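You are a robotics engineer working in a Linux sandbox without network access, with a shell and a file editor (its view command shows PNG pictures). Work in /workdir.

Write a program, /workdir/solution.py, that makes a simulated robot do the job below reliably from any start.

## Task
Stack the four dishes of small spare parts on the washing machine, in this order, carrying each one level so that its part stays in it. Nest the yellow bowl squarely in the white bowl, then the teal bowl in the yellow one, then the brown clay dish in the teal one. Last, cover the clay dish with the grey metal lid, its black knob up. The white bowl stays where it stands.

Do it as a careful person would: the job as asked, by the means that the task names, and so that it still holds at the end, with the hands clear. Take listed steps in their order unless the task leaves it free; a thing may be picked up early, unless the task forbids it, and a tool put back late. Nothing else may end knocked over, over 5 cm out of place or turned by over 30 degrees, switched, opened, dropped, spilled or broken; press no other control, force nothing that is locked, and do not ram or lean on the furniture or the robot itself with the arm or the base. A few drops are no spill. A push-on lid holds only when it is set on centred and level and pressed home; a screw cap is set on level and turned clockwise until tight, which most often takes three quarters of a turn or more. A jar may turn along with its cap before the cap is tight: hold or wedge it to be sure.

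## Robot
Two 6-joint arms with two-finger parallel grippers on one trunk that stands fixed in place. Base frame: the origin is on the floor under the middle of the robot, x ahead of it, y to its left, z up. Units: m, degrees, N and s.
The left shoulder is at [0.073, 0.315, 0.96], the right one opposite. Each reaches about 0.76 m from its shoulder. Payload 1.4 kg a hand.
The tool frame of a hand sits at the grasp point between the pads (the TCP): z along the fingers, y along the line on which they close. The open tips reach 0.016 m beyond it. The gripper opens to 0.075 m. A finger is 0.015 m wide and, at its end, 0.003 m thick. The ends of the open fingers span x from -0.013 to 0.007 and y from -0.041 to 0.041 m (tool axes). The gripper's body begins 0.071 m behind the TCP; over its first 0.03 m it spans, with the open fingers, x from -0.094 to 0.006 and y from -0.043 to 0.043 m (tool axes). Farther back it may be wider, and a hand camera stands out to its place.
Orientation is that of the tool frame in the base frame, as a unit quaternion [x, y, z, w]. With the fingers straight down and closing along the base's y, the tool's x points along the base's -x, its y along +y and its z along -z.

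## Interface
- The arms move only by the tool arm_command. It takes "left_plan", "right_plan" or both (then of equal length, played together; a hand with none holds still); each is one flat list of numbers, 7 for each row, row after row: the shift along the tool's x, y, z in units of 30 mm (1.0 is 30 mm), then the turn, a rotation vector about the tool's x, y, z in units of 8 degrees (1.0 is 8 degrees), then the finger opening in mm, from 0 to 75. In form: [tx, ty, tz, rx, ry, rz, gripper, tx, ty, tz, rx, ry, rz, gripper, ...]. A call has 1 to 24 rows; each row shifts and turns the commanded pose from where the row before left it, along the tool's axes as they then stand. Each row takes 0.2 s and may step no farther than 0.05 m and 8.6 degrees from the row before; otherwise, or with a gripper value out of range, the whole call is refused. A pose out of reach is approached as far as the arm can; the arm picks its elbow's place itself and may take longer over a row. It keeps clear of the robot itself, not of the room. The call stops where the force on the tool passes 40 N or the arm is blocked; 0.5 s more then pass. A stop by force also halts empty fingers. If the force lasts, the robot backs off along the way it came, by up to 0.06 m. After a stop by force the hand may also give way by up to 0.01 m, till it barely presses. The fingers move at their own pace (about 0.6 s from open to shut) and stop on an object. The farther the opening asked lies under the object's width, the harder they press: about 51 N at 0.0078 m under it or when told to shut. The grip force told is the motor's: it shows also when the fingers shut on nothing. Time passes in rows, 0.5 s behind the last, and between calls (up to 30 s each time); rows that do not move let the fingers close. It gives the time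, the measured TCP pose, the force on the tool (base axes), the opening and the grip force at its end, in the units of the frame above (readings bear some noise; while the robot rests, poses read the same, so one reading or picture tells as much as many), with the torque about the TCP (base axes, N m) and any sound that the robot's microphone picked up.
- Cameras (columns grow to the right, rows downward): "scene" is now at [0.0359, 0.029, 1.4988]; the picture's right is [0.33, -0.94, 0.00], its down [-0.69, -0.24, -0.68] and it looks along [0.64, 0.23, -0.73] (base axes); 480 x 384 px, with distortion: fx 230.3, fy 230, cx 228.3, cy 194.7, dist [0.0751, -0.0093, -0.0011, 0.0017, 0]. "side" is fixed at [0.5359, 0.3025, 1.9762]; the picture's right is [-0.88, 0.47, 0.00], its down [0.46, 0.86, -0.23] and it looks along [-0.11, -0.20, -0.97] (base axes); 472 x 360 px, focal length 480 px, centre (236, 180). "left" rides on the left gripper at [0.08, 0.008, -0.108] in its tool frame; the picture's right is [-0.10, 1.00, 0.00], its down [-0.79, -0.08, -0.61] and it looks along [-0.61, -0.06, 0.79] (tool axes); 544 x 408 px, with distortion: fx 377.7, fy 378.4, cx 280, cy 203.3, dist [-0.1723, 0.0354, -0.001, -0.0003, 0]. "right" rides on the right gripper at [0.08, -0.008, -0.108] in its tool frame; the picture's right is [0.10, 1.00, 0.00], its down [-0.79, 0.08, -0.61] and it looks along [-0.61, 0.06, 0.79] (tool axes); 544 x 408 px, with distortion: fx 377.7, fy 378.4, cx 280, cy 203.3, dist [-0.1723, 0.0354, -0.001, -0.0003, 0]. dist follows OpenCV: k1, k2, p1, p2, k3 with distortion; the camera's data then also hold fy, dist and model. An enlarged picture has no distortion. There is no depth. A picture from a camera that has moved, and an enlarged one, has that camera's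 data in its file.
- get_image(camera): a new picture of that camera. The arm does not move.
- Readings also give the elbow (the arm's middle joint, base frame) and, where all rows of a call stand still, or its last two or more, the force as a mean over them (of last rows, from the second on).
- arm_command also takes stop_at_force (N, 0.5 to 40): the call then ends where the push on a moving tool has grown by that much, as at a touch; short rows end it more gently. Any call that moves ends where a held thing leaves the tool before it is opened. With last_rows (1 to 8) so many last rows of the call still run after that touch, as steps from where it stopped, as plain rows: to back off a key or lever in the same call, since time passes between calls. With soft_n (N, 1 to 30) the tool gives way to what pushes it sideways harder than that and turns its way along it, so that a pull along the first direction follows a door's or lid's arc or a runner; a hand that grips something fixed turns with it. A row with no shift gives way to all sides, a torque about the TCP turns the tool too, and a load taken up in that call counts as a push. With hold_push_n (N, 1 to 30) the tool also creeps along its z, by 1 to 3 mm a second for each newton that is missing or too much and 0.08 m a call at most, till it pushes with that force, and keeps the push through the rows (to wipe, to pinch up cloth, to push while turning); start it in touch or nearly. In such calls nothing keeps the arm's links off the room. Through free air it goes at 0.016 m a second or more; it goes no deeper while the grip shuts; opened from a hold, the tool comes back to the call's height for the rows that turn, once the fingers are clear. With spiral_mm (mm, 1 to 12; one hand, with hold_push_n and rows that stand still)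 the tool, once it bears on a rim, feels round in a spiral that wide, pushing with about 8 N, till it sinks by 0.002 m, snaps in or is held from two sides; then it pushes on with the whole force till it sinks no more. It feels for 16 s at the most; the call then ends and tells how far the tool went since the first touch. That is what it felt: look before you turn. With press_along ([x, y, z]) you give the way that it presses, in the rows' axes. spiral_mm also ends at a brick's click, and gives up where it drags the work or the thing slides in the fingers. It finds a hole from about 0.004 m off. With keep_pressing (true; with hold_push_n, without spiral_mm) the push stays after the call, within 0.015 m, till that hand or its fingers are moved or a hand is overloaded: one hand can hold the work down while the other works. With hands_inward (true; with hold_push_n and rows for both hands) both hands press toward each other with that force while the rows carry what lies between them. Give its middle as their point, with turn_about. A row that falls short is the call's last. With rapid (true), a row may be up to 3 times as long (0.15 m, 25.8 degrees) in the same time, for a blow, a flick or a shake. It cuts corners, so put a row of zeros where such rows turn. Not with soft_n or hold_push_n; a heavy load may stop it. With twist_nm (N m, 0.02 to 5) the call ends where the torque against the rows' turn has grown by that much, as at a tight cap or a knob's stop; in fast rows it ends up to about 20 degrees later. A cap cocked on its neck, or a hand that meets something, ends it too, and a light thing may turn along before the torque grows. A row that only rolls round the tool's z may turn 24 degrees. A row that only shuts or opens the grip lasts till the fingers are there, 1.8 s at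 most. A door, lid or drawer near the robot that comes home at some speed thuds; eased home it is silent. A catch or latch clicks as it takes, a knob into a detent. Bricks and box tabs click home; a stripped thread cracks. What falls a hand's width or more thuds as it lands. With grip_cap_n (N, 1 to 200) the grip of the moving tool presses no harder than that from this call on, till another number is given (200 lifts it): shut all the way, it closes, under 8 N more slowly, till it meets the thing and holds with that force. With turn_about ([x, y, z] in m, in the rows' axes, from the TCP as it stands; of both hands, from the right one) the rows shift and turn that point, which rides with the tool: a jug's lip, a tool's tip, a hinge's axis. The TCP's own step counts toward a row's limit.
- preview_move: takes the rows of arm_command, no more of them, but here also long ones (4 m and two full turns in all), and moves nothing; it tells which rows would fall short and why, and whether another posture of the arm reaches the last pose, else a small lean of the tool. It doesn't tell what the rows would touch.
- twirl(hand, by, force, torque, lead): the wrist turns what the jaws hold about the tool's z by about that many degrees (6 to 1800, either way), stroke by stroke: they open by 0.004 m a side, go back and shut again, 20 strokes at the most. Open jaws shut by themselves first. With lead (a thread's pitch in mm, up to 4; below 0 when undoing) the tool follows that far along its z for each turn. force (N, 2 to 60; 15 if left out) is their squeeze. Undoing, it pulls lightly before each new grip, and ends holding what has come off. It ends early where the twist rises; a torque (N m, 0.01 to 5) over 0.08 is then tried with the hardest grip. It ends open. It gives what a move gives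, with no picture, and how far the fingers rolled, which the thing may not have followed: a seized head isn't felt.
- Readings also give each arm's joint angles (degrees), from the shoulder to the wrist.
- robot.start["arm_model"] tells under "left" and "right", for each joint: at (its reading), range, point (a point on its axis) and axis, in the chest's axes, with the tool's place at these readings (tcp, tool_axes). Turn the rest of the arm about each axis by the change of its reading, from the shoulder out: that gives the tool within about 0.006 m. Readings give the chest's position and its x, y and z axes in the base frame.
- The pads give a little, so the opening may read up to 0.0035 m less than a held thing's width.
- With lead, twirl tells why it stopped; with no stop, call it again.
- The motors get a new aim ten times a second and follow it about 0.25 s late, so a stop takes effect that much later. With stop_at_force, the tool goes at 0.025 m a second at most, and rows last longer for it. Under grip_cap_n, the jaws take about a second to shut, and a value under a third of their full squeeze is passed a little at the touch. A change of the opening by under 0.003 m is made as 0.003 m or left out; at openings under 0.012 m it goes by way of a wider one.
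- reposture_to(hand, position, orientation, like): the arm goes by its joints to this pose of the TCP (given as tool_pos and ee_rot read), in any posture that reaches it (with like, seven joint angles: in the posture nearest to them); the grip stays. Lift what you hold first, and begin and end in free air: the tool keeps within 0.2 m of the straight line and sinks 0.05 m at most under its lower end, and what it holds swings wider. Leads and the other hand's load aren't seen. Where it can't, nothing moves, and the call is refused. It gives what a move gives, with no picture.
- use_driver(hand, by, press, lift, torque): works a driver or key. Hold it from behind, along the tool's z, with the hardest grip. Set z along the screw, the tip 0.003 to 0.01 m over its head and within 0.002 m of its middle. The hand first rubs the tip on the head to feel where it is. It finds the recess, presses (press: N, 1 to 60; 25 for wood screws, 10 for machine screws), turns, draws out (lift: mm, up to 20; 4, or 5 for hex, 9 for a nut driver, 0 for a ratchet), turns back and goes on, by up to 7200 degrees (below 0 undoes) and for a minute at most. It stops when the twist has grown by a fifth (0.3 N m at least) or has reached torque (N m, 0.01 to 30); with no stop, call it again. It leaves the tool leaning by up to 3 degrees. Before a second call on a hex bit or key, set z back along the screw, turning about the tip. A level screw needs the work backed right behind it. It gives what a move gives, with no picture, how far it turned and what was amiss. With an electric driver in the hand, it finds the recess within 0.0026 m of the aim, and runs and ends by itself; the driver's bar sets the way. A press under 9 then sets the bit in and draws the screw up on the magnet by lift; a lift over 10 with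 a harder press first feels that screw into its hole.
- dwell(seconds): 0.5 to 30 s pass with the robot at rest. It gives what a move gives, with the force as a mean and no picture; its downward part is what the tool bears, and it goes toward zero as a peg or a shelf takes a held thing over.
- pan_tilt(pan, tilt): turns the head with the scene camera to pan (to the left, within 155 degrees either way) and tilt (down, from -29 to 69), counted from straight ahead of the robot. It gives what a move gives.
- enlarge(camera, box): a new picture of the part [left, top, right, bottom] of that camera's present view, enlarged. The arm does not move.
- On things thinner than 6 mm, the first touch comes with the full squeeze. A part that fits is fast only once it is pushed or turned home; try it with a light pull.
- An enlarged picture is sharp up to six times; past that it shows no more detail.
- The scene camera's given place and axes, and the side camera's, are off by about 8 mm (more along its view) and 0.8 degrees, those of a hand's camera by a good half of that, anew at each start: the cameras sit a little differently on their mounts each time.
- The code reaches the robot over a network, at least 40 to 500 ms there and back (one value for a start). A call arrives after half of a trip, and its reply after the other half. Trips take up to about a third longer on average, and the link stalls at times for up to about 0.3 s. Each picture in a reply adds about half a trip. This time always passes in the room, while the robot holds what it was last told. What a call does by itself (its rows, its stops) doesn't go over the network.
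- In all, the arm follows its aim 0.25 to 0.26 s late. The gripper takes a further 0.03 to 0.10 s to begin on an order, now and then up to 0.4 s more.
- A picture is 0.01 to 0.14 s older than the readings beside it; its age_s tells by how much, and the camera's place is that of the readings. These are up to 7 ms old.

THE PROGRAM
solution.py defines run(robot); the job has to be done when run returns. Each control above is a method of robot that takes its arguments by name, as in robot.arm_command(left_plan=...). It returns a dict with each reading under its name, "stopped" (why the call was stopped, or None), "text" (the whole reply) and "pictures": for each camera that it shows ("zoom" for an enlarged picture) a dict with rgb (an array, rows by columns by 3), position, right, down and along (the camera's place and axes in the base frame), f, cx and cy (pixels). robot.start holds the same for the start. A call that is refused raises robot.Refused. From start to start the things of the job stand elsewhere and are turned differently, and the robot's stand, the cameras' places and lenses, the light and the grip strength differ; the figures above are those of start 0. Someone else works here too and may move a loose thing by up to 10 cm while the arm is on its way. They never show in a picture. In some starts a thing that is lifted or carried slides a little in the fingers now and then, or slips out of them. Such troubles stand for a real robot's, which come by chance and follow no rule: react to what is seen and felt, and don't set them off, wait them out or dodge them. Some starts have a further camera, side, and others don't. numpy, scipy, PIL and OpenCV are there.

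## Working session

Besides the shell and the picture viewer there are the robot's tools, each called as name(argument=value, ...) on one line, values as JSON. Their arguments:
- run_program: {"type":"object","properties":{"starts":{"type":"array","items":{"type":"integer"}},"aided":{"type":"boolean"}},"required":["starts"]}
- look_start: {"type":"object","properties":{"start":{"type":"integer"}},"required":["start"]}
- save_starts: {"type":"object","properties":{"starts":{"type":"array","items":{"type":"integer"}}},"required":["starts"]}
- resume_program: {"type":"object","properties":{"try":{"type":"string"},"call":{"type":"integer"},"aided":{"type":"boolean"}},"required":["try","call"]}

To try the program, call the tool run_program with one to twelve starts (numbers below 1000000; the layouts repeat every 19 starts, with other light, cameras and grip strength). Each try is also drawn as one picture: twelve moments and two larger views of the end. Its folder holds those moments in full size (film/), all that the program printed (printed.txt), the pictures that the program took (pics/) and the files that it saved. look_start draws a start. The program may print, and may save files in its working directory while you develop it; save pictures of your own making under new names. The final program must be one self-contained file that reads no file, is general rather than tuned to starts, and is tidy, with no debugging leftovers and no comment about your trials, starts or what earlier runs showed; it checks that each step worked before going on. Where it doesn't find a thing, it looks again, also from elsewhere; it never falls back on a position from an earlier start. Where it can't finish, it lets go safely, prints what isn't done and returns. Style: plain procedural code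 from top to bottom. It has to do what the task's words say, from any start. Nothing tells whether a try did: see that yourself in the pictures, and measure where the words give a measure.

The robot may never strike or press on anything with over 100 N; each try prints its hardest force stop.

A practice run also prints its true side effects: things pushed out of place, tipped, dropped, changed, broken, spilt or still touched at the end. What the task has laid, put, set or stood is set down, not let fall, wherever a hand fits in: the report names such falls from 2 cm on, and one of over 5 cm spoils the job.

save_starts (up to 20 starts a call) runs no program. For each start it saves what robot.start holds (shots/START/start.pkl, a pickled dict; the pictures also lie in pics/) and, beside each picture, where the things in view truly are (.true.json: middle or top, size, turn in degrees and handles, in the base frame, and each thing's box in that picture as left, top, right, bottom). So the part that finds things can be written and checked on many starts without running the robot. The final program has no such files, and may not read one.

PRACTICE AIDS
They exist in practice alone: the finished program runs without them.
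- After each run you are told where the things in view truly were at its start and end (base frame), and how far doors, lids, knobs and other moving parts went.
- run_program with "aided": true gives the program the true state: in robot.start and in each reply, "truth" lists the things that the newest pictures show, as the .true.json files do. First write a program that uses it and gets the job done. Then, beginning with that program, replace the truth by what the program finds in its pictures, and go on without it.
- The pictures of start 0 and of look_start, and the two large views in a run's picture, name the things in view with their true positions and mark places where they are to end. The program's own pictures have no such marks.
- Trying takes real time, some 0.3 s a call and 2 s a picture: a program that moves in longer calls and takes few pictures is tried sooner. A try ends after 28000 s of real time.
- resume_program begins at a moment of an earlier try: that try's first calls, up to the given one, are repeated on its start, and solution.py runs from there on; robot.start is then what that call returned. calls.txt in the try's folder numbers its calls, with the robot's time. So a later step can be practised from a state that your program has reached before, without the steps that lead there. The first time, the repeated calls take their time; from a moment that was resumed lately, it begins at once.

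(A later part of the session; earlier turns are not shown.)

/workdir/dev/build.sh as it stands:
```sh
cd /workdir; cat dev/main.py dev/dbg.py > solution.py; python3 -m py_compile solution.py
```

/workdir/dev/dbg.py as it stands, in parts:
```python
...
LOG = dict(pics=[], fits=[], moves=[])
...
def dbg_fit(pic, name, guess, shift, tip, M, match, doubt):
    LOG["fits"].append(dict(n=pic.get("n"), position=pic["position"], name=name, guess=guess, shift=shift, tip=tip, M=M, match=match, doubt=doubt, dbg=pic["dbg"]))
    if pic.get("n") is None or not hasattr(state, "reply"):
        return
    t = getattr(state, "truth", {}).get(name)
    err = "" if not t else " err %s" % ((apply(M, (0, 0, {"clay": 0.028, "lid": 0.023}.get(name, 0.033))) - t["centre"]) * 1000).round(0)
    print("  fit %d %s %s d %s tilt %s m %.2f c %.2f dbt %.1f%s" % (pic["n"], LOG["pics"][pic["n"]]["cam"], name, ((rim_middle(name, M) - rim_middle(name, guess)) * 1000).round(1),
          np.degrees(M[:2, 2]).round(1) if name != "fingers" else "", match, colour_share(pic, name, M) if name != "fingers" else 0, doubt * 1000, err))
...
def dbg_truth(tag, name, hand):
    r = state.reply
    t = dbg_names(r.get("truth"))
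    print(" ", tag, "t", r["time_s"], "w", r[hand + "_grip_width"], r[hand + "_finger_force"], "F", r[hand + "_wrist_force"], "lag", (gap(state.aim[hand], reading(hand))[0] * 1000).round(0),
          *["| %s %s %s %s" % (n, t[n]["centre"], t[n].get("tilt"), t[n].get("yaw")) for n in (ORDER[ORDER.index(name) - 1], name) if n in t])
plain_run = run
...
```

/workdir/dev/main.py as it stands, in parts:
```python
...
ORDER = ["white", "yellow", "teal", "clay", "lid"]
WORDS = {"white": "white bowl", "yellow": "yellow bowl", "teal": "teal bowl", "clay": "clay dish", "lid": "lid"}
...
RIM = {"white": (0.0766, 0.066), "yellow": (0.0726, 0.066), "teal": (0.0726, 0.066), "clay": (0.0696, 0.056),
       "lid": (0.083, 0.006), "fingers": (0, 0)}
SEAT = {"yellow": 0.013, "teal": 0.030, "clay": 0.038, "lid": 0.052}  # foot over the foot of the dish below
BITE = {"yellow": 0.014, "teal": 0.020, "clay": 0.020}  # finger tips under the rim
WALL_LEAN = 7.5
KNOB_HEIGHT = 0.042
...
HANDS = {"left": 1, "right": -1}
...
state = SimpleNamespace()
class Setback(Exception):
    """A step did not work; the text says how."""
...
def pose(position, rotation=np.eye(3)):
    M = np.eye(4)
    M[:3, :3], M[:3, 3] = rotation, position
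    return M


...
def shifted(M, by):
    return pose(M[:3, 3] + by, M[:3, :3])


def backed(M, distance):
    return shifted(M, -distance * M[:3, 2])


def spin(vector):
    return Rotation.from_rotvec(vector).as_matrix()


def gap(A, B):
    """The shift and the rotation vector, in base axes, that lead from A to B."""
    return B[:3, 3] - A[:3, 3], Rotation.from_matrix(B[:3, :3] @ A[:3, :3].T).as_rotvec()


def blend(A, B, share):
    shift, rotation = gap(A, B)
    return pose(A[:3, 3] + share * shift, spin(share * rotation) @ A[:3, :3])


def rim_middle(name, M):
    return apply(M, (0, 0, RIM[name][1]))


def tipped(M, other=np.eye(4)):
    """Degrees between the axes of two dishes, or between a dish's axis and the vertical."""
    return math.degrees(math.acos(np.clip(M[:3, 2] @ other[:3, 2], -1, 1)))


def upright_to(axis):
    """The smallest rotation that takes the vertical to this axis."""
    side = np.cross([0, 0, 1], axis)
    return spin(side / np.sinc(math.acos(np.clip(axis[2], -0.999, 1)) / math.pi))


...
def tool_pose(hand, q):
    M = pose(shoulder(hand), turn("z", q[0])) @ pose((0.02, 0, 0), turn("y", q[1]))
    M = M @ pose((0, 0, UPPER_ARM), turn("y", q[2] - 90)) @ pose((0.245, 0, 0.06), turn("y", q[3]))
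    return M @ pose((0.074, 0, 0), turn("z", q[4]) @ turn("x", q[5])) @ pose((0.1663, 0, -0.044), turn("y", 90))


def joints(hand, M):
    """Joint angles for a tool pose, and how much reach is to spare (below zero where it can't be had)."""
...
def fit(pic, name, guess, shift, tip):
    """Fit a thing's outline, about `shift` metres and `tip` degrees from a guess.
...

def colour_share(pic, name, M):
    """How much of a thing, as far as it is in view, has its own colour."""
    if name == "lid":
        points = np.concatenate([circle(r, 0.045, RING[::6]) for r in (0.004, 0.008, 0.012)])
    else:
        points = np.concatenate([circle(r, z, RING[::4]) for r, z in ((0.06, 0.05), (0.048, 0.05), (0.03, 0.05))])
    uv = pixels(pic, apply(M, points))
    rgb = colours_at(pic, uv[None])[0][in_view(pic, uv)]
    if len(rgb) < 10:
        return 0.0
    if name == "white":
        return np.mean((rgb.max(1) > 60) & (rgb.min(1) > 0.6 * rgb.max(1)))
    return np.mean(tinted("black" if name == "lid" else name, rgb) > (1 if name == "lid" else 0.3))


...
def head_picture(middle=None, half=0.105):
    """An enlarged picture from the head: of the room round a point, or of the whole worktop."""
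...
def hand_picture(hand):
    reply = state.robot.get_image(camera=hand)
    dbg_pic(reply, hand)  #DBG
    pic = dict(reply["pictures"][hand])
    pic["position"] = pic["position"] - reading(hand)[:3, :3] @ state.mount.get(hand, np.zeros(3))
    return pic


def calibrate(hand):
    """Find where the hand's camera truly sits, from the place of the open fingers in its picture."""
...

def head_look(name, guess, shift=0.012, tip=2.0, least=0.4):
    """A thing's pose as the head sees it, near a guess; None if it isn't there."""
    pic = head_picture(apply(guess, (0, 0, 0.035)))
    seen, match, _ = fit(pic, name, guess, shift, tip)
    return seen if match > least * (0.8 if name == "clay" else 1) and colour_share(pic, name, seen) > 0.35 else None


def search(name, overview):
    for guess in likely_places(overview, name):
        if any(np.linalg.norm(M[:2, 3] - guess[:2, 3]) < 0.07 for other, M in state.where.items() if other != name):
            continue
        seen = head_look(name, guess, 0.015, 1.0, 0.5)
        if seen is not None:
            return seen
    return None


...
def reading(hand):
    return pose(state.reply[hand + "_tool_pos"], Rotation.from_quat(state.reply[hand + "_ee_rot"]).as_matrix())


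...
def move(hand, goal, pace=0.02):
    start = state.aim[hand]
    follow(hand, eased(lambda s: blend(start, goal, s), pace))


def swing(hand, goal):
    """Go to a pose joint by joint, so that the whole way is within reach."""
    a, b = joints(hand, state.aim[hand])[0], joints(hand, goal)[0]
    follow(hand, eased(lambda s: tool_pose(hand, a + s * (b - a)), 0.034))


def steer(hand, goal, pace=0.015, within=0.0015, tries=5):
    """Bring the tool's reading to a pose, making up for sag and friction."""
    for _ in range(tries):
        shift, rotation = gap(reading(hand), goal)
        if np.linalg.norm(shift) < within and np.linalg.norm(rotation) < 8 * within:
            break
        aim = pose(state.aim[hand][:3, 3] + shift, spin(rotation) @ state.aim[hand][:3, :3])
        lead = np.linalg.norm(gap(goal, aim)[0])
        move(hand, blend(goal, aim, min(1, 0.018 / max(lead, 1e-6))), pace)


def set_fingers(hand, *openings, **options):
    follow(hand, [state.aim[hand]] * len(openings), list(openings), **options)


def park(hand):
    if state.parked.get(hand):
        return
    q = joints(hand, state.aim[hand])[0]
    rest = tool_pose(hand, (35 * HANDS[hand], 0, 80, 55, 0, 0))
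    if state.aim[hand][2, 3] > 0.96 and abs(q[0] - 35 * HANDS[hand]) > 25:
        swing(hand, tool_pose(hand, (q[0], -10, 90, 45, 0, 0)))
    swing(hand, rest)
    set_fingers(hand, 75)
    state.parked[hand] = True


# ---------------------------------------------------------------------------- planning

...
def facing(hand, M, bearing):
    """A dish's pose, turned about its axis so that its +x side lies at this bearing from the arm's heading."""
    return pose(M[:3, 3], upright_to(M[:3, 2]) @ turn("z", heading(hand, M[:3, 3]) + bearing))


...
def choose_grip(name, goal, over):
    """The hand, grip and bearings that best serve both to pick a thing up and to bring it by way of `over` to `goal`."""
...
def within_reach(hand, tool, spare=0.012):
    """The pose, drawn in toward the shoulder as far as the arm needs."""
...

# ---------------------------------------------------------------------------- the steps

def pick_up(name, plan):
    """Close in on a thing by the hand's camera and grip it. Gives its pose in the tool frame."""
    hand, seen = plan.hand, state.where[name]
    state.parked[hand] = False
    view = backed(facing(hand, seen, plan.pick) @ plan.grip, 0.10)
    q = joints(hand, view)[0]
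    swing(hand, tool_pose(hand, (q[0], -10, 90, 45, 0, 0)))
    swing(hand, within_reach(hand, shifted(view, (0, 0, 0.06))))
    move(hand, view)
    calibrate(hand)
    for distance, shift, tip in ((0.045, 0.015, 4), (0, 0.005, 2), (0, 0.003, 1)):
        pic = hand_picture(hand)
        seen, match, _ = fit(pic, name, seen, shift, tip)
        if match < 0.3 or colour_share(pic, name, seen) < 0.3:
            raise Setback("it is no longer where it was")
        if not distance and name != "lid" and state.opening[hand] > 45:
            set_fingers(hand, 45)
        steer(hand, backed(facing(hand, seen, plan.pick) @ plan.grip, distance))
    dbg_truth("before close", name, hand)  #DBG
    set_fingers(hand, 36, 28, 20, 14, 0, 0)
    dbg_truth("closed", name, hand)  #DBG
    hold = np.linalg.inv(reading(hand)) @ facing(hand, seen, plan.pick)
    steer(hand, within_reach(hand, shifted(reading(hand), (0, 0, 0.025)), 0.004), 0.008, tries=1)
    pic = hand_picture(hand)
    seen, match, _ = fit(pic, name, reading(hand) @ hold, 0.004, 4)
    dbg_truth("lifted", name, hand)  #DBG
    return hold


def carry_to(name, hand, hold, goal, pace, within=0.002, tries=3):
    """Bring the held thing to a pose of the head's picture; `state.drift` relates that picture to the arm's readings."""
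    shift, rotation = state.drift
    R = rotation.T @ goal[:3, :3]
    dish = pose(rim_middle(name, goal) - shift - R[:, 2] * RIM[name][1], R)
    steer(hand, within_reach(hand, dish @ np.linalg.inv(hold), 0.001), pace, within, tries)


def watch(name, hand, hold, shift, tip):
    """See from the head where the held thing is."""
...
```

View /workdir/pics/m.png

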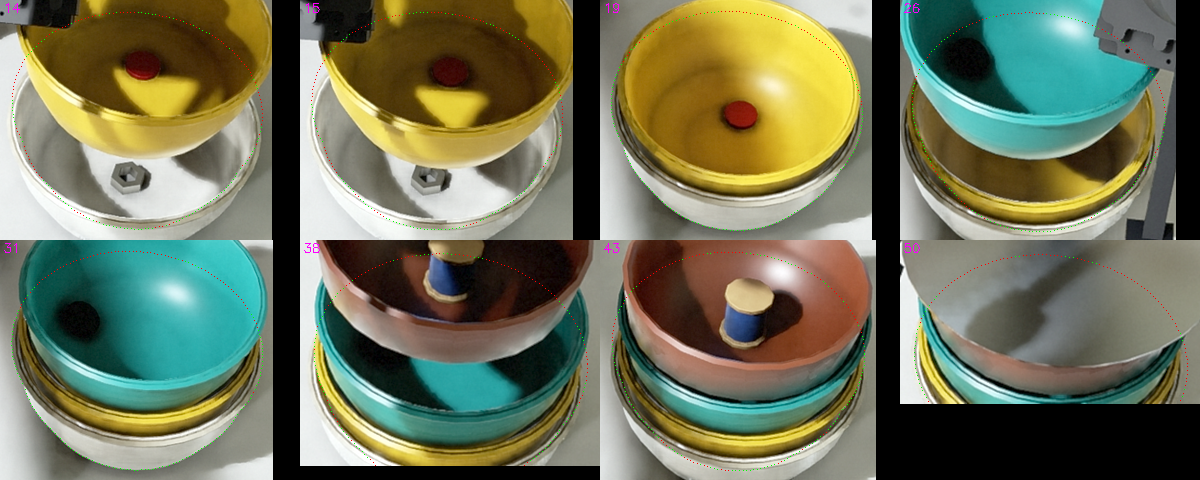

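```bash
cd /workdir && sed -n 318,334p dev/main.py && python3 - <<'E'
s=open('dev/main.py').read()
i=s.index('# ---------------------------------------------------------------------------- the steps')
head=s[:i]
steps='''# ---------------------------------------------------------------------------- the steps

def hand_look(hand, name, guess, shift, tip):
    """A thing's pose as the hand's camera sees it, near a guess."""
    pic = hand_picture(hand)
    seen, match = best_fit(pic, name, guess, shift, tip)
    if match < 0.45 * CLEAR[name] or colour_share(pic, name, seen) < 0.4:
        raise Setback("it is no longer where it was seen")
    return seen


def pick_up(name, plan):
    """Close in on a thing by the hand's camera and grip it."""
    hand, seen = plan.hand, state.where[name]
    view = backed(facing(hand, seen, plan.pick) @ plan.grip, 0.10)
    state.busy = hand
    swing(hand, drawn_back(hand, view))
    swing(hand, within_reach(hand, shifted(view, (0, 0, 0.06))))
    move(hand, view)
    calibrate(hand)
    seen = hand_look(hand, name, seen, 0.015, 4)
    steer(hand, backed(facing(hand, seen, plan.pick) @ plan.grip, 0.045), within=0.003)
    if name != "lid":
        set_fingers(hand, 45)
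    for _ in range(5):
        seen = hand_look(hand, name, seen, 0.005, 2)
        tool = facing(hand, seen, plan.pick) @ plan.grip
        miss = np.linalg.norm(gap(reading(hand), tool)[0])
        if miss < 0.0025:
            break
        steer(hand, tool)
    if miss > 0.007:
        raise Setback("the fingers don't get round it")
    dbg_truth("before close", name, hand)  #DBG
    set_fingers(hand, *((60, 50) if name == "lid" else (36, 28, 22)))
    set_fingers(hand, 0, 0, grip_cap_n=5)
    dbg_truth("touch", name, hand)  #DBG
    set_fingers(hand, 0, 0, grip_cap_n=SQUEEZE[name])
    dbg_truth("closed", name, hand)  #DBG
    if not gripping(hand):
        raise Setback("the fingers shut on nothing")
    felt = facing(hand, seen, plan.pick)
    state.held = SimpleNamespace(name=name, hand=hand, hold=np.linalg.inv(reading(hand)) @ felt, trail=[],
                                 shift=rim_middle(name, state.where[name]) - rim_middle(name, felt),
                                 rotation=upright_to(state.where[name][:3, 2]) @ upright_to(felt[:3, 2]).T)


def gripping(hand):
    return state.opening[hand] == 0 and state.reply[hand + "_grip_width"] > 0.0008


def watch(shift=0.004, tip=2):
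    """See from the head where the held thing is, and note how that differs from the arm's reading."""
    held = state.held
    if not gripping(held.hand):
        raise Setback("it slipped out of the fingers")
    felt = reading(held.hand) @ held.hold
    R = held.rotation @ felt[:3, :3]
    guess = pose(rim_middle(held.name, felt) + held.shift - R[:, 2] * RIM[held.name][1], R)
    seen = head_look(held.name, guess, shift, tip, 0.35)
    if seen is None:
        raise Setback("the head doesn't see it in the hand")
    held.shift = rim_middle(held.name, seen) - rim_middle(held.name, felt)
    held.rotation = upright_to(seen[:3, 2]) @ upright_to(felt[:3, 2]).T
    return seen


def carry_to(goal, bearing, pace=0.012, within=0.0012, tries=4):
    """Bring the held thing to a pose as the head sees it."""
    held = state.held
    R = held.rotation.T @ facing(held.hand, goal, bearing)[:3, :3]
    dish = pose(rim_middle(held.name, goal) - held.shift - R[:, 2] * RIM[held.name][1], R)
    steer(held.hand, within_reach(held.hand, dish @ np.linalg.inv(held.hold), 0.001), pace, within, tries)


def hover(goal, bearing, within, tries):
    """Carry and look in turn, till the held thing is seen at a pose."""
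    for _ in range(tries):
        carry_to(goal, bearing)
        seen = watch()
        off = rim_middle(state.held.name, seen) - rim_middle(state.held.name, goal)
        print("   hover off", (off * 1000).round(1), round(tipped(seen, goal), 1))  #DBG
        if np.linalg.norm(off * (1, 1, 0.5)) < within and tipped(seen, goal) < 600 * within:
            break
    return seen


def bear_down(seen, seat):
    """Lower the held thing, keeping it level, till what lies under it bears it."""
    name, hand, excess = state.held.name, state.held.hand, 0
    for _ in range(12):
        pivot = reading(hand) @ state.held.hold @ (0, 0, RIM[name][1], 1)
        aside = (rim_middle(name, seat) - rim_middle(name, seen)) * (1, 1, 0) * (excess < 0.004)
        R = spin(0.7 * np.cross(seen[:3, 2], seat[:3, 2]))
        aim = pose(pivot[:3] + 0.7 * aside - (0, 0, 0.004), R) @ pose(-pivot[:3]) @ state.aim[hand]
        before = reading(hand) @ state.held.hold
        move(hand, aim)
        sunk = (rim_middle(name, before) - rim_middle(name, reading(hand) @ state.held.hold))[2]
        before, seen = seen, watch(0.003, 1.5)
        sunk = (sunk + before[2, 3] - seen[2, 3]) / 2
        excess = 0 if sunk > 0.003 else excess + 0.004 - sunk
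        print("   bear", ((seen[:3, 3] - seat[:3, 3]) * 1000).round(1), np.degrees(seen[:2, 2]).round(1), "sunk %.1f excess %.1f" % (sunk * 1000, excess * 1000))  #DBG
        dbg_truth("down", name, hand)  #DBG
        if excess > PRESS[name] and sunk < 0.0015:
            break
    return seen


def let_go(hand):
    """Open the fingers a little, draw the hand away and park it."""
    if state.opening[hand] == 0:
        width = 1000 * state.reply[hand + "_grip_width"]
        set_fingers(hand, width + 11, width + 15, width + 20, width + 20)
    state.held = None
    if state.aim[hand][2, 3] < 1.1 and state.busy == hand:
        move(hand, within_reach(hand, shifted(backed(state.aim[hand], 0.045), (0, 0, 0.012)), 0.001), 0.01)
        move(hand, within_reach(hand, shifted(backed(state.aim[hand], 0.06), (0, 0, 0.02))))
        swing(hand, drawn_back(hand, state.aim[hand]))
    park(hand)


def seat_on(name, below):
    """Where a thing comes to rest on the one below it: bowls level, the lid flat on the rim."""
    base = state.where[below]
    R = base[:3, :3] if name == "lid" else np.eye(3)
    return pose(rim_middle(below, base) + R[:, 2] * (SEAT[name] - RIM[below][1]), R)


def put_on(name, below):
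    source, seat = state.where[name], seat_on(name, below)
    over = shifted(seat, (0, 0, RIM[below][1] - SEAT[name] + 0.018))
    plan = choose_grip(name, seat, over)
    pick_up(name, plan)
    hand, trail = plan.hand, state.held.trail
    trail.append(reading(hand))
    carry_to(shifted(source, (0, 0, 0.016)), plan.pick, 0.008, 0.003, 3)
    watch(0.008, 4)
    dbg_truth("lifted", name, hand)  #DBG
    trail.append(reading(hand))
    way = (over[:3, 3] - source[:3, 3]) * (1, 1, 0)
    distance = np.linalg.norm(way)
    carry_to(shifted(over, -way * np.clip(0.175 / distance, 1 - 0.05 / distance, 1)), plan.pick, within=0.004, tries=2)
    watch(0.006, 3)
    dbg_truth("beside", name, hand)  #DBG
    trail.append(reading(hand))
    if not still_there(below):
        raise Setback("the stack is no longer where it was seen")
    hover(over, plan.place, 0.004, 3)
    dbg_truth("over", name, hand)  #DBG
    trail.append(reading(hand))
    seen = hover(shifted(seat, (0, 0, 0.012)), plan.place, 0.0015, 4)
    dbg_truth("hover", name, hand)  #DBG
    bear_down(seen, seat)
    dbg_truth("seated", name, hand)  #DBG
    let_go(hand)
    dbg_truth("clear", name, hand)  #DBG


def still_there(name):
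    seen = head_look(name, state.where[name], 0.003, 1, 0.35)
    return seen is not None and np.linalg.norm(gap(seen, state.where[name])[0]) < 0.008


def back_out():
    """After a setback: put back what is still held the way it came, and take the hand away."""
    hand = state.busy
    if hand is None:
        return
    if state.held and gripping(hand):
        for tool in reversed(state.held.trail):
            steer(hand, tool, 0.012, 0.003, 3)
        move(hand, shifted(state.aim[hand], (0, 0, -0.008)))
    let_go(hand)


def stands_on(name, below):
    """Look whether a thing sits squarely on the one below it."""
    seat = seat_on(name, below)
    seen = head_look(name, seat, 0.008, 5)
    if seen is None:
        return False
    state.where[name] = seen
    off = rim_middle(name, seen) - rim_middle(name, seat)
    print("   stands?", name, (off * 1000).round(1), np.degrees(seen[:2, 2]).round(1))  #DBG
    return np.linalg.norm(off[:2]) < 0.01 and off[2] < 0.012 and tipped(seen) < 6


def survey(names):
    """Find these things afresh."""
    overview = None
    for name in names:
        seen = head_look(name, state.where[name], 0.015, 4, 0.7) if name in state.where else None
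        if seen is None:
            overview = overview or head_picture()
            seen = search(name, overview)
        if seen is None:
            raise Setback(f"the {WORDS[name]} is nowhere to be seen")
        state.where[name] = seen


def run(robot):
    state.robot, state.reply, state.head = robot, robot.start, robot.start["pictures"]["scene"]
    state.aim = {hand: reading(hand) for hand in HANDS}
    state.opening = {hand: 75 for hand in HANDS}
    state.mount, state.where, state.busy, state.held = {}, {}, None, None
    for hand in HANDS:
        move(hand, shifted(state.aim[hand], (0, 0, 0.09)))
        park(hand)
        calibrate(hand)
    survey(ORDER[1:] + ORDER[:1])
    state.worktop = np.median([M[2, 3] for M in state.where.values()])
    for level, (below, name) in enumerate(zip(ORDER, ORDER[1:]), 1):
        for _ in range(5):
            try:
                put_on(name, below)
            except Setback as setback:
                print(f"The {WORDS[name]}: {setback}.")
                dbg_truth("SETBACK", name, state.busy or "left")  #DBG
                back_out()
            if stands_on(name, below):
                break
            survey([name, below])
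        else:
            print("Not done")
            return
'''
head=head.replace('''SEAT = {"yellow": 0.013, "teal": 0.030, "clay": 0.038, "lid": 0.052}''','''SEAT = {"yellow": 0.016, "teal": 0.032, "clay": 0.039, "lid": 0.056}''')
head=head.replace('''WALL_LEAN = 7.5''','''SQUEEZE = {"yellow": 15, "teal": 15, "clay": 35, "lid": 30}
PRESS = {"yellow": 0.006, "teal": 0.006, "clay": 0.013, "lid": 0.010}  # how far the command leads once it is borne
CLEAR = {"white": 0.8, "yellow": 0.8, "teal": 0.8, "clay": 0.55, "lid": 0.8}  # share of a free outline that shows
WALL_LEAN = 7.5''')
head=head.replace('''def head_look(name, guess, shift=0.012, tip=2.0, least=0.4):''','''def head_look(name, guess, shift=0.012, tip=2.0, least=0.5):''')
head=head.replace('''    seen, match, _ = fit(pic, name, guess, shift, tip)
    return seen if match > least * (0.8 if name == "clay" else 1) and''','''    seen, match = best_fit(pic, name, guess, shift, tip)
    return seen if match > least * CLEAR[name] and''')
head=head.replace('head_look(name, guess, 0.015, 1.0, 0.5)','head_look(name, guess, 0.015, 1.0, 0.65)')
head=head.replace('''def colour_share(''','''def best_fit(pic, name, guess, shift, tip):
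    """Fit near the guess, or farther from it where that matches clearly better."""
    near, far = fit(pic, name, guess, shift, tip), fit(pic, name, guess, min(3 * shift, 0.025), 2 * tip)
    return (far if far[1] > near[1] + 0.08 else near)[:2]


def colour_share(''')
a=head.index('def park(hand):');b=head.index('# ---------------------------------------------------------------------------- planning')
head=head[:a]+'''def drawn_back(hand, tool):
    """A pose high and near the shoulder, with the arm pointing the same way."""
    return tool_pose(hand, (joints(hand, tool)[0][0], -10, 90, 45, 0, 0))


def park(hand):
    swing(hand, tool_pose(hand, (35 * HANDS[hand], 0, 80, 55, 0, 0)))
    set_fingers(hand, 75)
    state.busy = None


'''+head[b:]
head=head.replace('''    for _ in range(tries):
        shift, rotation = gap(reading(hand), goal)
        if np.linalg.norm(shift) < within and np.linalg.norm(rotation) < 8 * within:
            break
        aim = pose(state.aim[hand][:3, 3] + shift, spin(rotation) @ state.aim[hand][:3, :3])
        lead = np.linalg.norm(gap(goal, aim)[0])
        move(hand, blend(goal, aim, min(1, 0.018 / max(lead, 1e-6))), pace)''','''    for attempt in range(tries):
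        shift, rotation = gap(reading(hand), goal)
        if np.linalg.norm(shift) < within and np.linalg.norm(rotation) < 8 * within:
            break
        gain = 1.35 if attempt else 1
        aim = pose(state.aim[hand][:3, 3] + gain * shift, spin(gain * rotation) @ state.aim[hand][:3, :3])
        lead = np.linalg.norm(gap(goal, aim)[0])
        move(hand, blend(goal, aim, min(1, (0.035 if state.held else 0.02) / max(lead, 1e-6))), pace)''')
open('dev/main.py','w').write(head+steps)

d=open('dev/dbg.py').read()
d=d.replace('''          *["| %s %s %s %s" % (n, t[n]["centre"], t[n].get("tilt"), t[n].get("yaw")) for n in (ORDER[ORDER.index(name) - 1], name) if n in t])''','''          *["| %s %s %s %s" % (n, t[n]["centre"], t[n].get("tilt"), t[n].get("yaw")) for n in (ORDER[ORDER.index(name) - 1], name) if n in t],
          *["| part %s %s" % ((np.subtract(t[p]["centre"], t[name]["centre"])[:2] * 1000).round(), t[p]["tilt"]) for p in [dict(yellow="button", teal="washer", clay="reel").get(name)] if p in t and name in t])''')
d=d.replace('''    if pic.get("n") is None or not hasattr(state, "reply"):
        return''','''    if pic.get("n") is None or not hasattr(state, "reply") or (len(LOG["fits"]) > 1 and LOG["fits"][-2]["n"] == pic["n"] and LOG["fits"][-2]["name"] == name and match < LOG["fits"][-2]["match"] + 0.08):
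        return''')
open('dev/dbg.py','w').write(d)
E
sh dev/build.sh; cat > dev/pr.sh <<'E'
# usage: pr.sh RUN [grep pattern]
for d in /workdir/runs/$(printf %03d $1)_*; do echo "== $d"; grep -v '^\.\.\.\.' $d/printed.txt | grep -E "${2:-.}" | sed 's/, /,/g; s/\[ */[/g; s/  */ /g' | cut -c1-${3:-210}; done
E
```

```text
    """How much of a thing, as far as it is in view, has its own colour."""
    if name == "lid":
        points = np.concatenate([circle(r, 0.045, RING[::6]) for r in (0.004, 0.008, 0.012)])
    else:
        points = np.concatenate([circle(r, z, RING[::4]) for r, z in ((0.06, 0.05), (0.048, 0.05), (0.03, 0.05))])
    uv = pixels(pic, apply(M, points))
    rgb = colours_at(pic, uv[None])[0][in_view(pic, uv)]
    if len(rgb) < 10:
        return 0.0
    if name == "white":
        return np.mean((rgb.max(1) > 60) & (rgb.min(1) > 0.6 * rgb.max(1)))
    return np.mean(tinted("black" if name == "lid" else name, rgb) > (1 if name == "lid" else 0.3))


def likely_places(pic, name):
    """Where on the worktop a rim of this size and colour shows, the best place first."""
    radius, height = RIM[name]
```

run_program(starts=[0,17,3,5], aided=true)

```text
start 0: the program ran to its end; ended at 566 s after 442 calls; force stops 0; side effects: none; picture: runs/011_start0/film.png
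truly, at the start (base frame, m): plastic bowl middle [0.45, 0.314, 0.883], turned 90.0 degrees; breakfast bowl top [0.51, 0.114, 0.855], turned 90.0 degrees; plastic bowl middle [0.63, -0.076, 0.883], turned 90.0 degrees; mill bowl top [0.45, 0.314, 0.855], turned 90.0 degrees; clay bowl middle [0.63, 0.294, 0.878], turned 90.0 degrees; fruit bowl top [0.63, -0.076, 0.855], turned 90.0 degrees; pot lid middle [0.45, -0.096, 0.873], turned 90.0 degrees; tumble dryer power button middle [0.334, 0.62, 0.76], slid to -0.0 (shut 0.0, open 0.002); tumble dryer start button middle [0.334, 0.515, 0.76], slid to -0.0 (shut 0.0, open 0.002); clothes peg middle [0.416, 0.624, 0.855], turned 53.0 degrees; arm of a yellow peg middle [0.426, 0.619, 0.855], turned to -0.0 degrees (shut 0.0, open 22.0); clothes peg middle [0.433, 0.52, 0.855], turned 121.0 degrees; arm of a red peg middle [0.441, 0.527, 0.855], turned to -0.0 degrees (shut 0.0, open 22.0); clothes peg middle [0.456, 0.58, 0.855], turned 113.0 degrees; arm of a blue peg middle [0.465, 0.586, 0.855], turned to -0.0 degrees (shut 0.0, open 22.0); arm of a pink peg middle [0.415, 0.732, 0.855], turned to -0.0 degrees (shut 0.0, open 22.0)
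truly, at the end (base frame, m): plastic bowl middle [0.51, 0.114, 0.896], turned 88.0 degrees; breakfast bowl top [0.51, 0.114, 0.855], turned 90.0 degrees; plastic bowl middle [0.51, 0.114, 0.923], turned 88.0 degrees; mill bowl top [0.51, 0.114, 0.868], turned 88.0 degrees; clay bowl middle [0.512, 0.113, 0.96], turned 76.0 degrees; fruit bowl top [0.509, 0.114, 0.895], turned 88.0 degrees; pot lid middle [0.45, -0.125, 0.873], turned 90.0 degrees; clothes peg middle [0.433, 0.52, 0.855], turned 121.0 degrees; arm of a red peg middle [0.441, 0.527, 0.855], turned to -0.0 degrees (shut 0.0, open 22.0); clothes peg middle [0.456, 0.58, 0.855], turned 113.0 degrees; arm of a blue peg middle [0.465, 0.586, 0.855], turned to -0.0 degrees (shut 0.0, open 22.0); arm of a yellow peg middle [0.426, 0.619, 0.855], turned to -0.0 degrees (shut 0.0, open 22.0); clothes peg middle [0.416, 0.624, 0.855], turned 53.0 degrees; arm of a green peg middle [0.521, 0.571, 0.855], turned to -0.0 degrees (shut 0.0, open 22.0); clothes peg middle [0.529, 0.532, 0.855], turned 4.0 degrees; arm of a yellow peg middle [0.532, 0.521, 0.855], turned to -0.0 degrees (shut 0.0, open 22.0)
truly, parts that move: tumble dryer power button slides from 0 (shut) to 2 (open) mm: -0 at the start, -0 to -0 on the way, -0 at the end; tumble dryer start button slides from 0 (shut) to 2 (open) mm: -0 at the start, -0 to -0 on the way, -0 at the end; arm of a yellow peg turns from 0 (shut) to 22 (open) degrees: -0 at the start, -0 to -0 on the way, -0 at the end; arm of a red peg turns from 0 (shut) to 22 (open) degrees: -0 at the start, -0 to -0 on the way, -0 at the end; arm of a blue peg turns from 0 (shut) to 22 (open) degrees: -0 at the start, -0 to -0 on the way, -0 at the end; arm of a pink peg turns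 from 0 (shut) to 22 (open) degrees: -0 at the start, -0 to -0 on the way, -0 at the end; washing machine start button slides from 0 (shut) to 2 (open) mm: -0 at the start, -0 to -0 on the way, -0 at the end; arm of a green peg turns from 0 (shut) to 22 (open) degrees: -0 at the start, -0 to -0 on the way, -0 at the end
..............................................................................................................................................................................................................................................................................................................................................................................................................................................................................................................................................................................................................................................................................................................................................................................................................................................................................................................................................................................................................................................................................................................................................................................................................................................................................................................................................................................................................................................................................................................................................................................................................................................................................................................................................................................................................................................................................................................................................................................................................................................................................................................................................................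.....................................................................................................................................................................................................................................................................................................................................................................................................................................

start 17: the program ran to its end; ended at 349 s after 269 calls; force stops 0; side effects: none; picture: runs/011_start17/film.png
truly, at the start (base frame, m): plastic bowl middle [0.55, 0.329, 0.883], turned 90.0 degrees; breakfast bowl top [0.61, 0.129, 0.855], turned 90.0 degrees; plastic bowl middle [0.73, -0.061, 0.883], turned 90.0 degrees; mill bowl top [0.55, 0.329, 0.855], turned 90.0 degrees; clay bowl middle [0.73, 0.309, 0.878], turned 90.0 degrees; fruit bowl top [0.73, -0.061, 0.855], turned 90.0 degrees; pot lid middle [0.55, -0.081, 0.873], turned 90.0 degrees; tumble dryer power button middle [0.434, 0.62, 0.76], slid to -0.0 (shut 0.0, open 0.002); tumble dryer start button middle [0.434, 0.515, 0.76], slid to -0.0 (shut 0.0, open 0.002); washing machine start button middle [0.454, -0.125, 0.76], slid to -0.0 (shut 0.0, open 0.002); clothes peg middle [0.533, 0.52, 0.855], turned 121.0 degrees; tumble dryer program dial middle [0.426, 0.775, 0.776], turned to -0.0 degrees (shut 0.0, open 315.0); arm of a red peg middle [0.541, 0.527, 0.855], turned to -0.0 degrees (shut 0.0, open 22.0); clothes peg middle [0.531, 0.685, 0.855], turned -164.0 degrees; arm of a pink peg middle [0.526, 0.695, 0.855], turned to -0.0 degrees (shut 0.0, open 22.0); clothes peg middle [0.556, 0.58, 0.855], turned 113.0 degrees
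truly, at the end (base frame, m): plastic bowl middle [0.612, 0.129, 0.896], turned 84.0 degrees; breakfast bowl top [0.611, 0.129, 0.855], turned 89.0 degrees; plastic bowl middle [0.709, -0.039, 0.883], turned 131.0 degrees; mill bowl top [0.613, 0.13, 0.868], turned 84.0 degrees; clay bowl middle [0.73, 0.309, 0.878], turned 90.0 degrees; fruit bowl top [0.709, -0.039, 0.855], turned 131.0 degrees; pot lid middle [0.55, -0.081, 0.873], turned 90.0 degrees; clothes peg middle [0.533, 0.52, 0.855], turned 121.0 degrees; arm of a red peg middle [0.541, 0.527, 0.855], turned to -0.0 degrees (shut 0.0, open 22.0); clothes peg middle [0.516, 0.624, 0.855], turned 53.0 degrees; arm of a yellow peg middle [0.526, 0.619, 0.855], turned to -0.0 degrees (shut 0.0, open 22.0); clothes peg middle [0.556, 0.58, 0.855], turned 113.0 degrees; arm of a blue peg middle [0.565, 0.586, 0.855], turned to -0.0 degrees (shut 0.0, open 22.0); clothes peg middle [0.531, 0.685, 0.855], turned -164.0 degrees; arm of a pink peg middle [0.526, 0.695, 0.855], turned to -0.0 degrees (shut 0.0, open 22.0); arm of a green peg middle [0.621, 0.571, 0.855], turned to -0.0 degrees (shut 0.0, open 22.0)
truly, parts that move: tumble dryer power button slides from 0 (shut) to 2 (open) mm: -0 at the start, -0 to -0 on the way, -0 at the end; tumble dryer start button slides from 0 (shut) to 2 (open) mm: -0 at the start, -0 to -0 on the way, -0 at the end; washing machine start button slides from 0 (shut) to 2 (open) mm: -0 at the start, -0 to -0 on the way, -0 at the end; tumble dryer program dial turns from 0 (shut) to 315 (open) degrees: -0 at the start, -0 to -0 on the way, -0 at the end; arm of a red peg turns from 0 (shut) to 22 (open) degrees: -0 at the start, -0 to -0 on the way, -0 at the end; arm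 of a pink peg turns from 0 (shut) to 22 (open) degrees: -0 at the start, -0 to -0 on the way, -0 at the end; arm of a pink peg turns from 0 (shut) to 22 (open) degrees: -0 at the start, -0 to -0 on the way, -0 at the end; arm of a pink peg turns from 0 (shut) to 22 (open) degrees: -0 at the start, -0 to -0 on the way, -0 at the end
.................................................................................................................................................................................................................................................................................................................................................................................................................................................................................................................................................................................................................................................................................................................................................................................................................................................................................................................................................................................................................................................................................................................................................................................................................................................................................................................................................................................................................................................................................................................................................................................................................................................................................................................................................................................................................................................................................................................................................................................................................................................................................................................................................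..................................................................................................................................................................................................................................................................................................................................................................................................................................................

start 3: the program ran to its end; ended at 577 s after 421 calls; force stops 0; side effects: none; picture: runs/011_start3/film.png
truly, at the start (base frame, m): plastic bowl middle [0.5, 0.257, 0.883], turned 90.0 degrees; breakfast bowl top [0.56, 0.057, 0.855], turned 90.0 degrees; plastic bowl middle [0.68, -0.133, 0.883], turned 90.0 degrees; mill bowl top [0.5, 0.257, 0.855], turned 90.0 degrees; clay bowl middle [0.68, 0.237, 0.878], turned 90.0 degrees; fruit bowl top [0.68, -0.133, 0.855], turned 90.0 degrees; pot lid middle [0.49, -0.138, 0.873], turned -12.0 degrees; washing machine start button middle [0.404, -0.175, 0.76], slid to -0.0 (shut 0.0, open 0.002); coat button middle [0.5, 0.257, 0.857], turned 90.0 degrees; washing machine soap drawer middle [0.487, 0.266, 0.77], slid to 0.0 (shut 0.0, open 0.2); tumble dryer start button middle [0.384, 0.465, 0.76], slid to -0.0 (shut 0.0, open 0.002); clothes peg middle [0.483, 0.47, 0.855], turned 121.0 degrees; arm of a red peg middle [0.491, 0.477, 0.855], turned to -0.0 degrees (shut 0.0, open 22.0); washing machine program dial middle [0.396, 0.085, 0.776], turned to -0.0 degrees (shut 0.0, open 315.0); washing machine power button middle [0.404, -0.07, 0.76], slid to -0.0 (shut 0.0, open 0.002); clothes peg middle [0.506, 0.53, 0.855], turned 113.0 degrees
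truly, at the end (base frame, m): plastic bowl middle [0.562, 0.056, 0.906], turned 71.0 degrees; breakfast bowl top [0.562, 0.055, 0.855], turned 89.0 degrees; plastic bowl middle [0.562, 0.055, 0.933], turned 107.0 degrees; mill bowl top [0.562, 0.056, 0.878], turned 71.0 degrees; clay bowl middle [0.564, 0.053, 0.967], turned 78.0 degrees; fruit bowl top [0.562, 0.056, 0.905], turned 107.0 degrees; pot lid middle [0.487, -0.162, 0.873], turned -14.0 degrees; clothes peg middle [0.466, 0.574, 0.855], turned 53.0 degrees; arm of a yellow peg middle [0.476, 0.569, 0.855], turned to -0.0 degrees (shut 0.0, open 22.0); clothes peg middle [0.483, 0.47, 0.855], turned 121.0 degrees; arm of a red peg middle [0.491, 0.477, 0.855], turned to -0.0 degrees (shut 0.0, open 22.0); clothes peg middle [0.506, 0.53, 0.855], turned 113.0 degrees; arm of a blue peg middle [0.515, 0.536, 0.855], turned to -0.0 degrees (shut 0.0, open 22.0); clothes peg middle [0.481, 0.635, 0.855], turned -164.0 degrees; arm of a pink peg middle [0.476, 0.645, 0.855], turned to -0.0 degrees (shut 0.0, open 22.0); arm of a pink peg middle [0.465, 0.682, 0.855], turned to -0.0 degrees (shut 0.0, open 22.0)
truly, parts that move: washing machine start button slides from 0 (shut) to 2 (open) mm: -0 at the start, -0 to -0 on the way, -0 at the end; washing machine soap drawer slides from 0 (shut) to 200 (open) mm: 0 at the start, 0 to 0 on the way, 0 at the end; tumble dryer start button slides from 0 (shut) to 2 (open) mm: -0 at the start, -0 to -0 on the way, -0 at the end; arm of a red peg turns from 0 (shut) to 22 (open) degrees: -0 at the start, -0 to -0 on the way, -0 at the end; washing machine program dial turns from 0 (shut) to 315 (open) degrees: -0 at the start, -0 to -0 on the way, -0 at the end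; washing machine power button slides from 0 (shut) to 2 (open) mm: -0 at the start, -0 to -0 on the way, -0 at the end; arm of a blue peg turns from 0 (shut) to 22 (open) degrees: -0 at the start, -0 to -0 on the way, -0 at the end; arm of a green peg turns from 0 (shut) to 22 (open) degrees: -0 at the start, -0 to -0 on the way, -0 at the end
.....................................................................................................................................................................................................................................................................................................................................................................................................................................................................................................................................................................................................................................................................................................................................................................................................................................................................................................................................................................................................................................................................................................................................................................................................................................................................................................................................................................................................................................................................................................................................................................................................................................................................................................................................................................................................................................................................................................................................................................................................................................................................................................................................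..............................................................................................................................................................................................................................................................................................................................................................................................................................................................

start 5: the program ran to its end; ended at 181 s after 133 calls; force stops 0; side effects: none; picture: runs/011_start5/film.png
truly, at the start (base frame, m): plastic bowl middle [0.45, 0.254, 0.883], turned 90.0 degrees; breakfast bowl top [0.51, 0.054, 0.855], turned 90.0 degrees; plastic bowl middle [0.63, -0.136, 0.883], turned 90.0 degrees; mill bowl top [0.45, 0.254, 0.855], turned 90.0 degrees; clay bowl middle [0.63, 0.234, 0.878], turned 90.0 degrees; fruit bowl top [0.63, -0.136, 0.855], turned 90.0 degrees; pot lid middle [0.439, -0.121, 0.873], turned -91.0 degrees; coat button middle [0.45, 0.254, 0.857], turned 90.0 degrees; washing machine soap drawer middle [0.437, 0.266, 0.77], slid to 0.0 (shut 0.0, open 0.2); washing machine start button middle [0.354, -0.175, 0.76], slid to -0.0 (shut 0.0, open 0.002); tumble dryer start button middle [0.334, 0.465, 0.76], slid to -0.0 (shut 0.0, open 0.002); clothes peg middle [0.433, 0.47, 0.855], turned 121.0 degrees; arm of a red peg middle [0.441, 0.477, 0.855], turned to -0.0 degrees (shut 0.0, open 22.0); washing machine program dial middle [0.346, 0.085, 0.776], turned to -0.0 degrees (shut 0.0, open 315.0); clothes peg middle [0.456, 0.53, 0.855], turned 113.0 degrees; tap washer middle [0.63, -0.136, 0.857], turned 90.0 degrees
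truly, at the end (base frame, m): plastic bowl middle [0.504, 0.055, 0.906], turned 59.0 degrees; breakfast bowl top [0.503, 0.055, 0.855], turned 80.0 degrees; plastic bowl middle [0.504, 0.053, 0.934], turned 94.0 degrees; mill bowl top [0.504, 0.053, 0.878], turned 59.0 degrees; clay bowl middle [0.63, 0.234, 0.878], turned 90.0 degrees; fruit bowl top [0.506, 0.049, 0.906], turned 94.0 degrees; pot lid middle [0.439, -0.121, 0.873], turned -91.0 degrees; clothes peg middle [0.416, 0.574, 0.855], turned 53.0 degrees; arm of a yellow peg middle [0.426, 0.569, 0.855], turned to -0.0 degrees (shut 0.0, open 22.0); clothes peg middle [0.433, 0.47, 0.855], turned 121.0 degrees; clothes peg middle [0.456, 0.53, 0.855], turned 113.0 degrees; arm of a red peg middle [0.441, 0.477, 0.855], turned to -0.0 degrees (shut 0.0, open 22.0); arm of a blue peg middle [0.465, 0.536, 0.855], turned to -0.0 degrees (shut 0.0, open 22.0); clothes peg middle [0.431, 0.635, 0.855], turned -164.0 degrees; arm of a pink peg middle [0.426, 0.645, 0.855], turned to -0.0 degrees (shut 0.0, open 22.0); clothes peg middle [0.5, 0.595, 0.855], turned 41.0 degrees
truly, parts that move: washing machine soap drawer slides from 0 (shut) to 200 (open) mm: 0 at the start, 0 to 0 on the way, 0 at the end; washing machine start button slides from 0 (shut) to 2 (open) mm: -0 at the start, -0 to -0 on the way, -0 at the end; tumble dryer start button slides from 0 (shut) to 2 (open) mm: -0 at the start, -0 to -0 on the way, -0 at the end; arm of a red peg turns from 0 (shut) to 22 (open) degrees: -0 at the start, -0 to -0 on the way, -0 at the end; washing machine program dial turns from 0 (shut) to 315 (open) degrees: -0 at the start, -0 to -0 on the way, -0 at the end; arm of a yellow peg turns from 0 (shut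) to 22 (open) degrees: -0 at the start, -0 to -0 on the way, -0 at the end; arm of a blue peg turns from 0 (shut) to 22 (open) degrees: -0 at the start, -0 to -0 on the way, -0 at the end; arm of a pink peg turns from 0 (shut) to 22 (open) degrees: -0 at the start, -0 to -0 on the way, -0 at the end
..................................................................................................................................................................................................................................................................................................................................................................................................................................................................................................................................................................................................................................................................................................................................................................................................................................................................................................................................................................................................................................................................................................................................................................................................................................................................................................................................................................................................................................................................................................................................................................................................................................................................................................................................................................................................................................................................................................................................................................................................................................................................................................................................................................................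.................................................................................................................................................................................................................................................................................................................................................................................................................
```

```bash
cd /workdir && sh dev/pr.sh 11 '^The |SETBACK|plan|stands|Error|Setback|Not done|!!' 170 | head -120
```

```text
== /workdir/runs/011_start0
plan yellow left 120 120 40 0.3
 stands? yellow [0.3 -0. 0.7] [-0.8 1.1]
plan teal right -120 -130 50 0.8
 stands? teal [0.3 0.5 -10.1] [1. 0.8]
plan clay left 120 120 40 3.2
 stands? clay [2.1 -0.6 2.5] [-1.5 1.6]
plan lid left 90 90 40 0.3
The lid: the stack is no longer where it was seen.
 SETBACK t 293.2 w 0.0325 27.2 F [-6.6,4.4,-2.7] lag [-4. -1. 1.] | clay [0.512,0.113,0.96] 2 76.0 | lid [0.459,-0.059,1.028] 2 95.0
plan lid left 90 90 40 0.3
The lid: the stack is no longer where it was seen.
 SETBACK t 357.0 w 0.0325 26.7 F [2.7,-3.7,2.2] lag [-3. 1. -4.] | clay [0.512,0.113,0.96] 2 76.0 | lid [0.462,-0.056,1.019] 0 95.0
plan lid left 90 90 40 0.3
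The lid: the stack is no longer where it was seen.
 SETBACK t 416.2 w 0.0325 27.2 F [7.6,-5.2,3.7] lag [-3. 1. -5.] | clay [0.512,0.113,0.96] 2 76.0 | lid [0.459,-0.061,1.019] 0 95.0
plan lid left 90 90 40 0.2
The lid: the stack is no longer where it was seen.
 SETBACK t 476.4 w 0.0325 27.1 F [-0.6,0.2,-1.1] lag [-2. 0. -6.] | clay [0.512,0.113,0.96] 2 76.0 | lid [0.46,-0.066,1.02] 0 96.0
plan lid left 90 90 40 0.2
The lid: the stack is no longer where it was seen.
 SETBACK t 540.2 w 0.0328 28.8 F [-5.6,3.9,-5.2] lag [-3. 1. -10.] | clay [0.512,0.113,0.96] 2 76.0 | lid [0.459,-0.073,1.011] 1 96.0
Not done
== /workdir/runs/011_start17
plan yellow left 120 120 40 0.3
 stands? yellow [0.9 0.3 -2.6] [-0.7 -0.1]
plan teal right 130 120 60 9.2
The teal bowl: the head doesn't see it in the hand.
 SETBACK t 112.5 w 0.0025 15.5 F [-7.4,-2.4,-3.0] lag [-2. -1. -6.] | yellow [0.612,0.129,0.896] 2 84.0 | teal [0.73,-0.054,0.901] 3 97.0 | part [21. 8.] 3
plan teal right 140 120 65 9.7
The teal bowl: the fingers don't get round it.
 SETBACK t 171.3 w 0.0446 0.1 F [-9.1,-1.5,-2.0] lag [-0. -0. -10.] | yellow [0.612,0.129,0.896] 2 84.0 | teal [0.729,-0.053,0.883] 0 97.0 | part [21. 9.] 0
plan teal right 140 120 65 9.4
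The teal bowl: the head doesn't see it in the hand.
 SETBACK t 222.1 w 0.0072 33.4 F [-5.4,-1.3,-2.5] lag [-1. -3. -13.] | yellow [0.612,0.129,0.896] 2 84.0 | teal [0.725,-0.054,0.9] 1 96.0 | part [21. 9.] 1
plan teal right 140 120 65 8.9
The teal bowl: the head doesn't see it in the hand.
 SETBACK t 274.2 w 0.004 14.8 F [3.4,1.3,-0.4] lag [-1. 0. -3.] | yellow [0.612,0.129,0.896] 2 84.0 | teal [0.722,-0.047,0.9] 1 103.0 | part [22. 16.] 1
plan teal right 140 120 60 10.1
The teal bowl: the head doesn't see it in the hand.
 SETBACK t 329.8 w 0.0076 35.8 F [-2.7,-0.2,0.3] lag [-0. -1. 4.] | yellow [0.612,0.129,0.896] 2 84.0 | teal [0.717,-0.037,0.901] 2 125.0 | part [15. 22.] 2
Not done
== /workdir/runs/011_start3
plan yellow left 120 120 40 0.3
 stands? yellow [2.3 -1.4 6.7] [-0.5 0. ]
plan teal right -120 -120 50 0.8
 stands? teal [-1.2 -0.2 -4.2] [-1.1 0.1]
plan clay left 120 120 45 0.4
 stands? clay [1. -0.7 -0.8] [-3.6 3.6]
plan lid left 90 90 50 0.7
The lid: the stack is no longer where it was seen.
 SETBACK t 276.2 w 0.0328 28.0 F [-8.2,7.1,-4.5] lag [-5. -0. -8.] | clay [0.564,0.053,0.967] 4 78.0 | lid [0.495,-0.11,1.024] 2 -9.0
plan lid left 90 90 50 0.7
The lid: the stack is no longer where it was seen.
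 SETBACK t 349.4 w 0.03 29.4 F [-0.1,-0.8,-1.5] lag [-1. -2. -11.] | clay [0.564,0.053,0.967] 4 78.0 | lid [0.5,-0.111,1.018] 3 -10.0
plan lid left 90 90 50 0.7
The lid: the stack is no longer where it was seen.
 SETBACK t 420.7 w 0.033 29.3 F [4.2,-4.8,1.9] lag [-4. -1. -4.] | clay [0.564,0.053,0.967] 4 78.0 | lid [0.498,-0.111,1.038] 4 -9.0
plan lid left 90 90 50 0.7
The lid: the stack is no longer where it was seen.
 SETBACK t 486.6 w 0.0328 29.1 F [5.5,-5.6,2.7] lag [-4. -2. -11.] | clay [0.564,0.053,0.967] 4 78.0 | lid [0.498,-0.111,1.028] 3 -9.0
plan lid left 90 90 50 0.7
The lid: the stack is no longer where it was seen.
 SETBACK t 549.3 w 0.033 28.3 F [3.8,-4.5,2.1] lag [-2. -1. -7.] | clay [0.564,0.053,0.967] 4 78.0 | lid [0.5,-0.112,1.033] 3 -9.0
Not done
== /workdir/runs/011_start5
plan yellow left 120 120 40 0.3
 stands? yellow [0.3 0.5 6.1] [-1.2 2.3]
plan teal right -130 -130 40 0.3
 stands? teal [-7.9 3.5 -4.1] [-3.2 8.4]
 raise Setback(f"the {WORDS[name]} is nowhere to be seen")
<run_path>.Setback: the yellow bowl is nowhere to be seen
```

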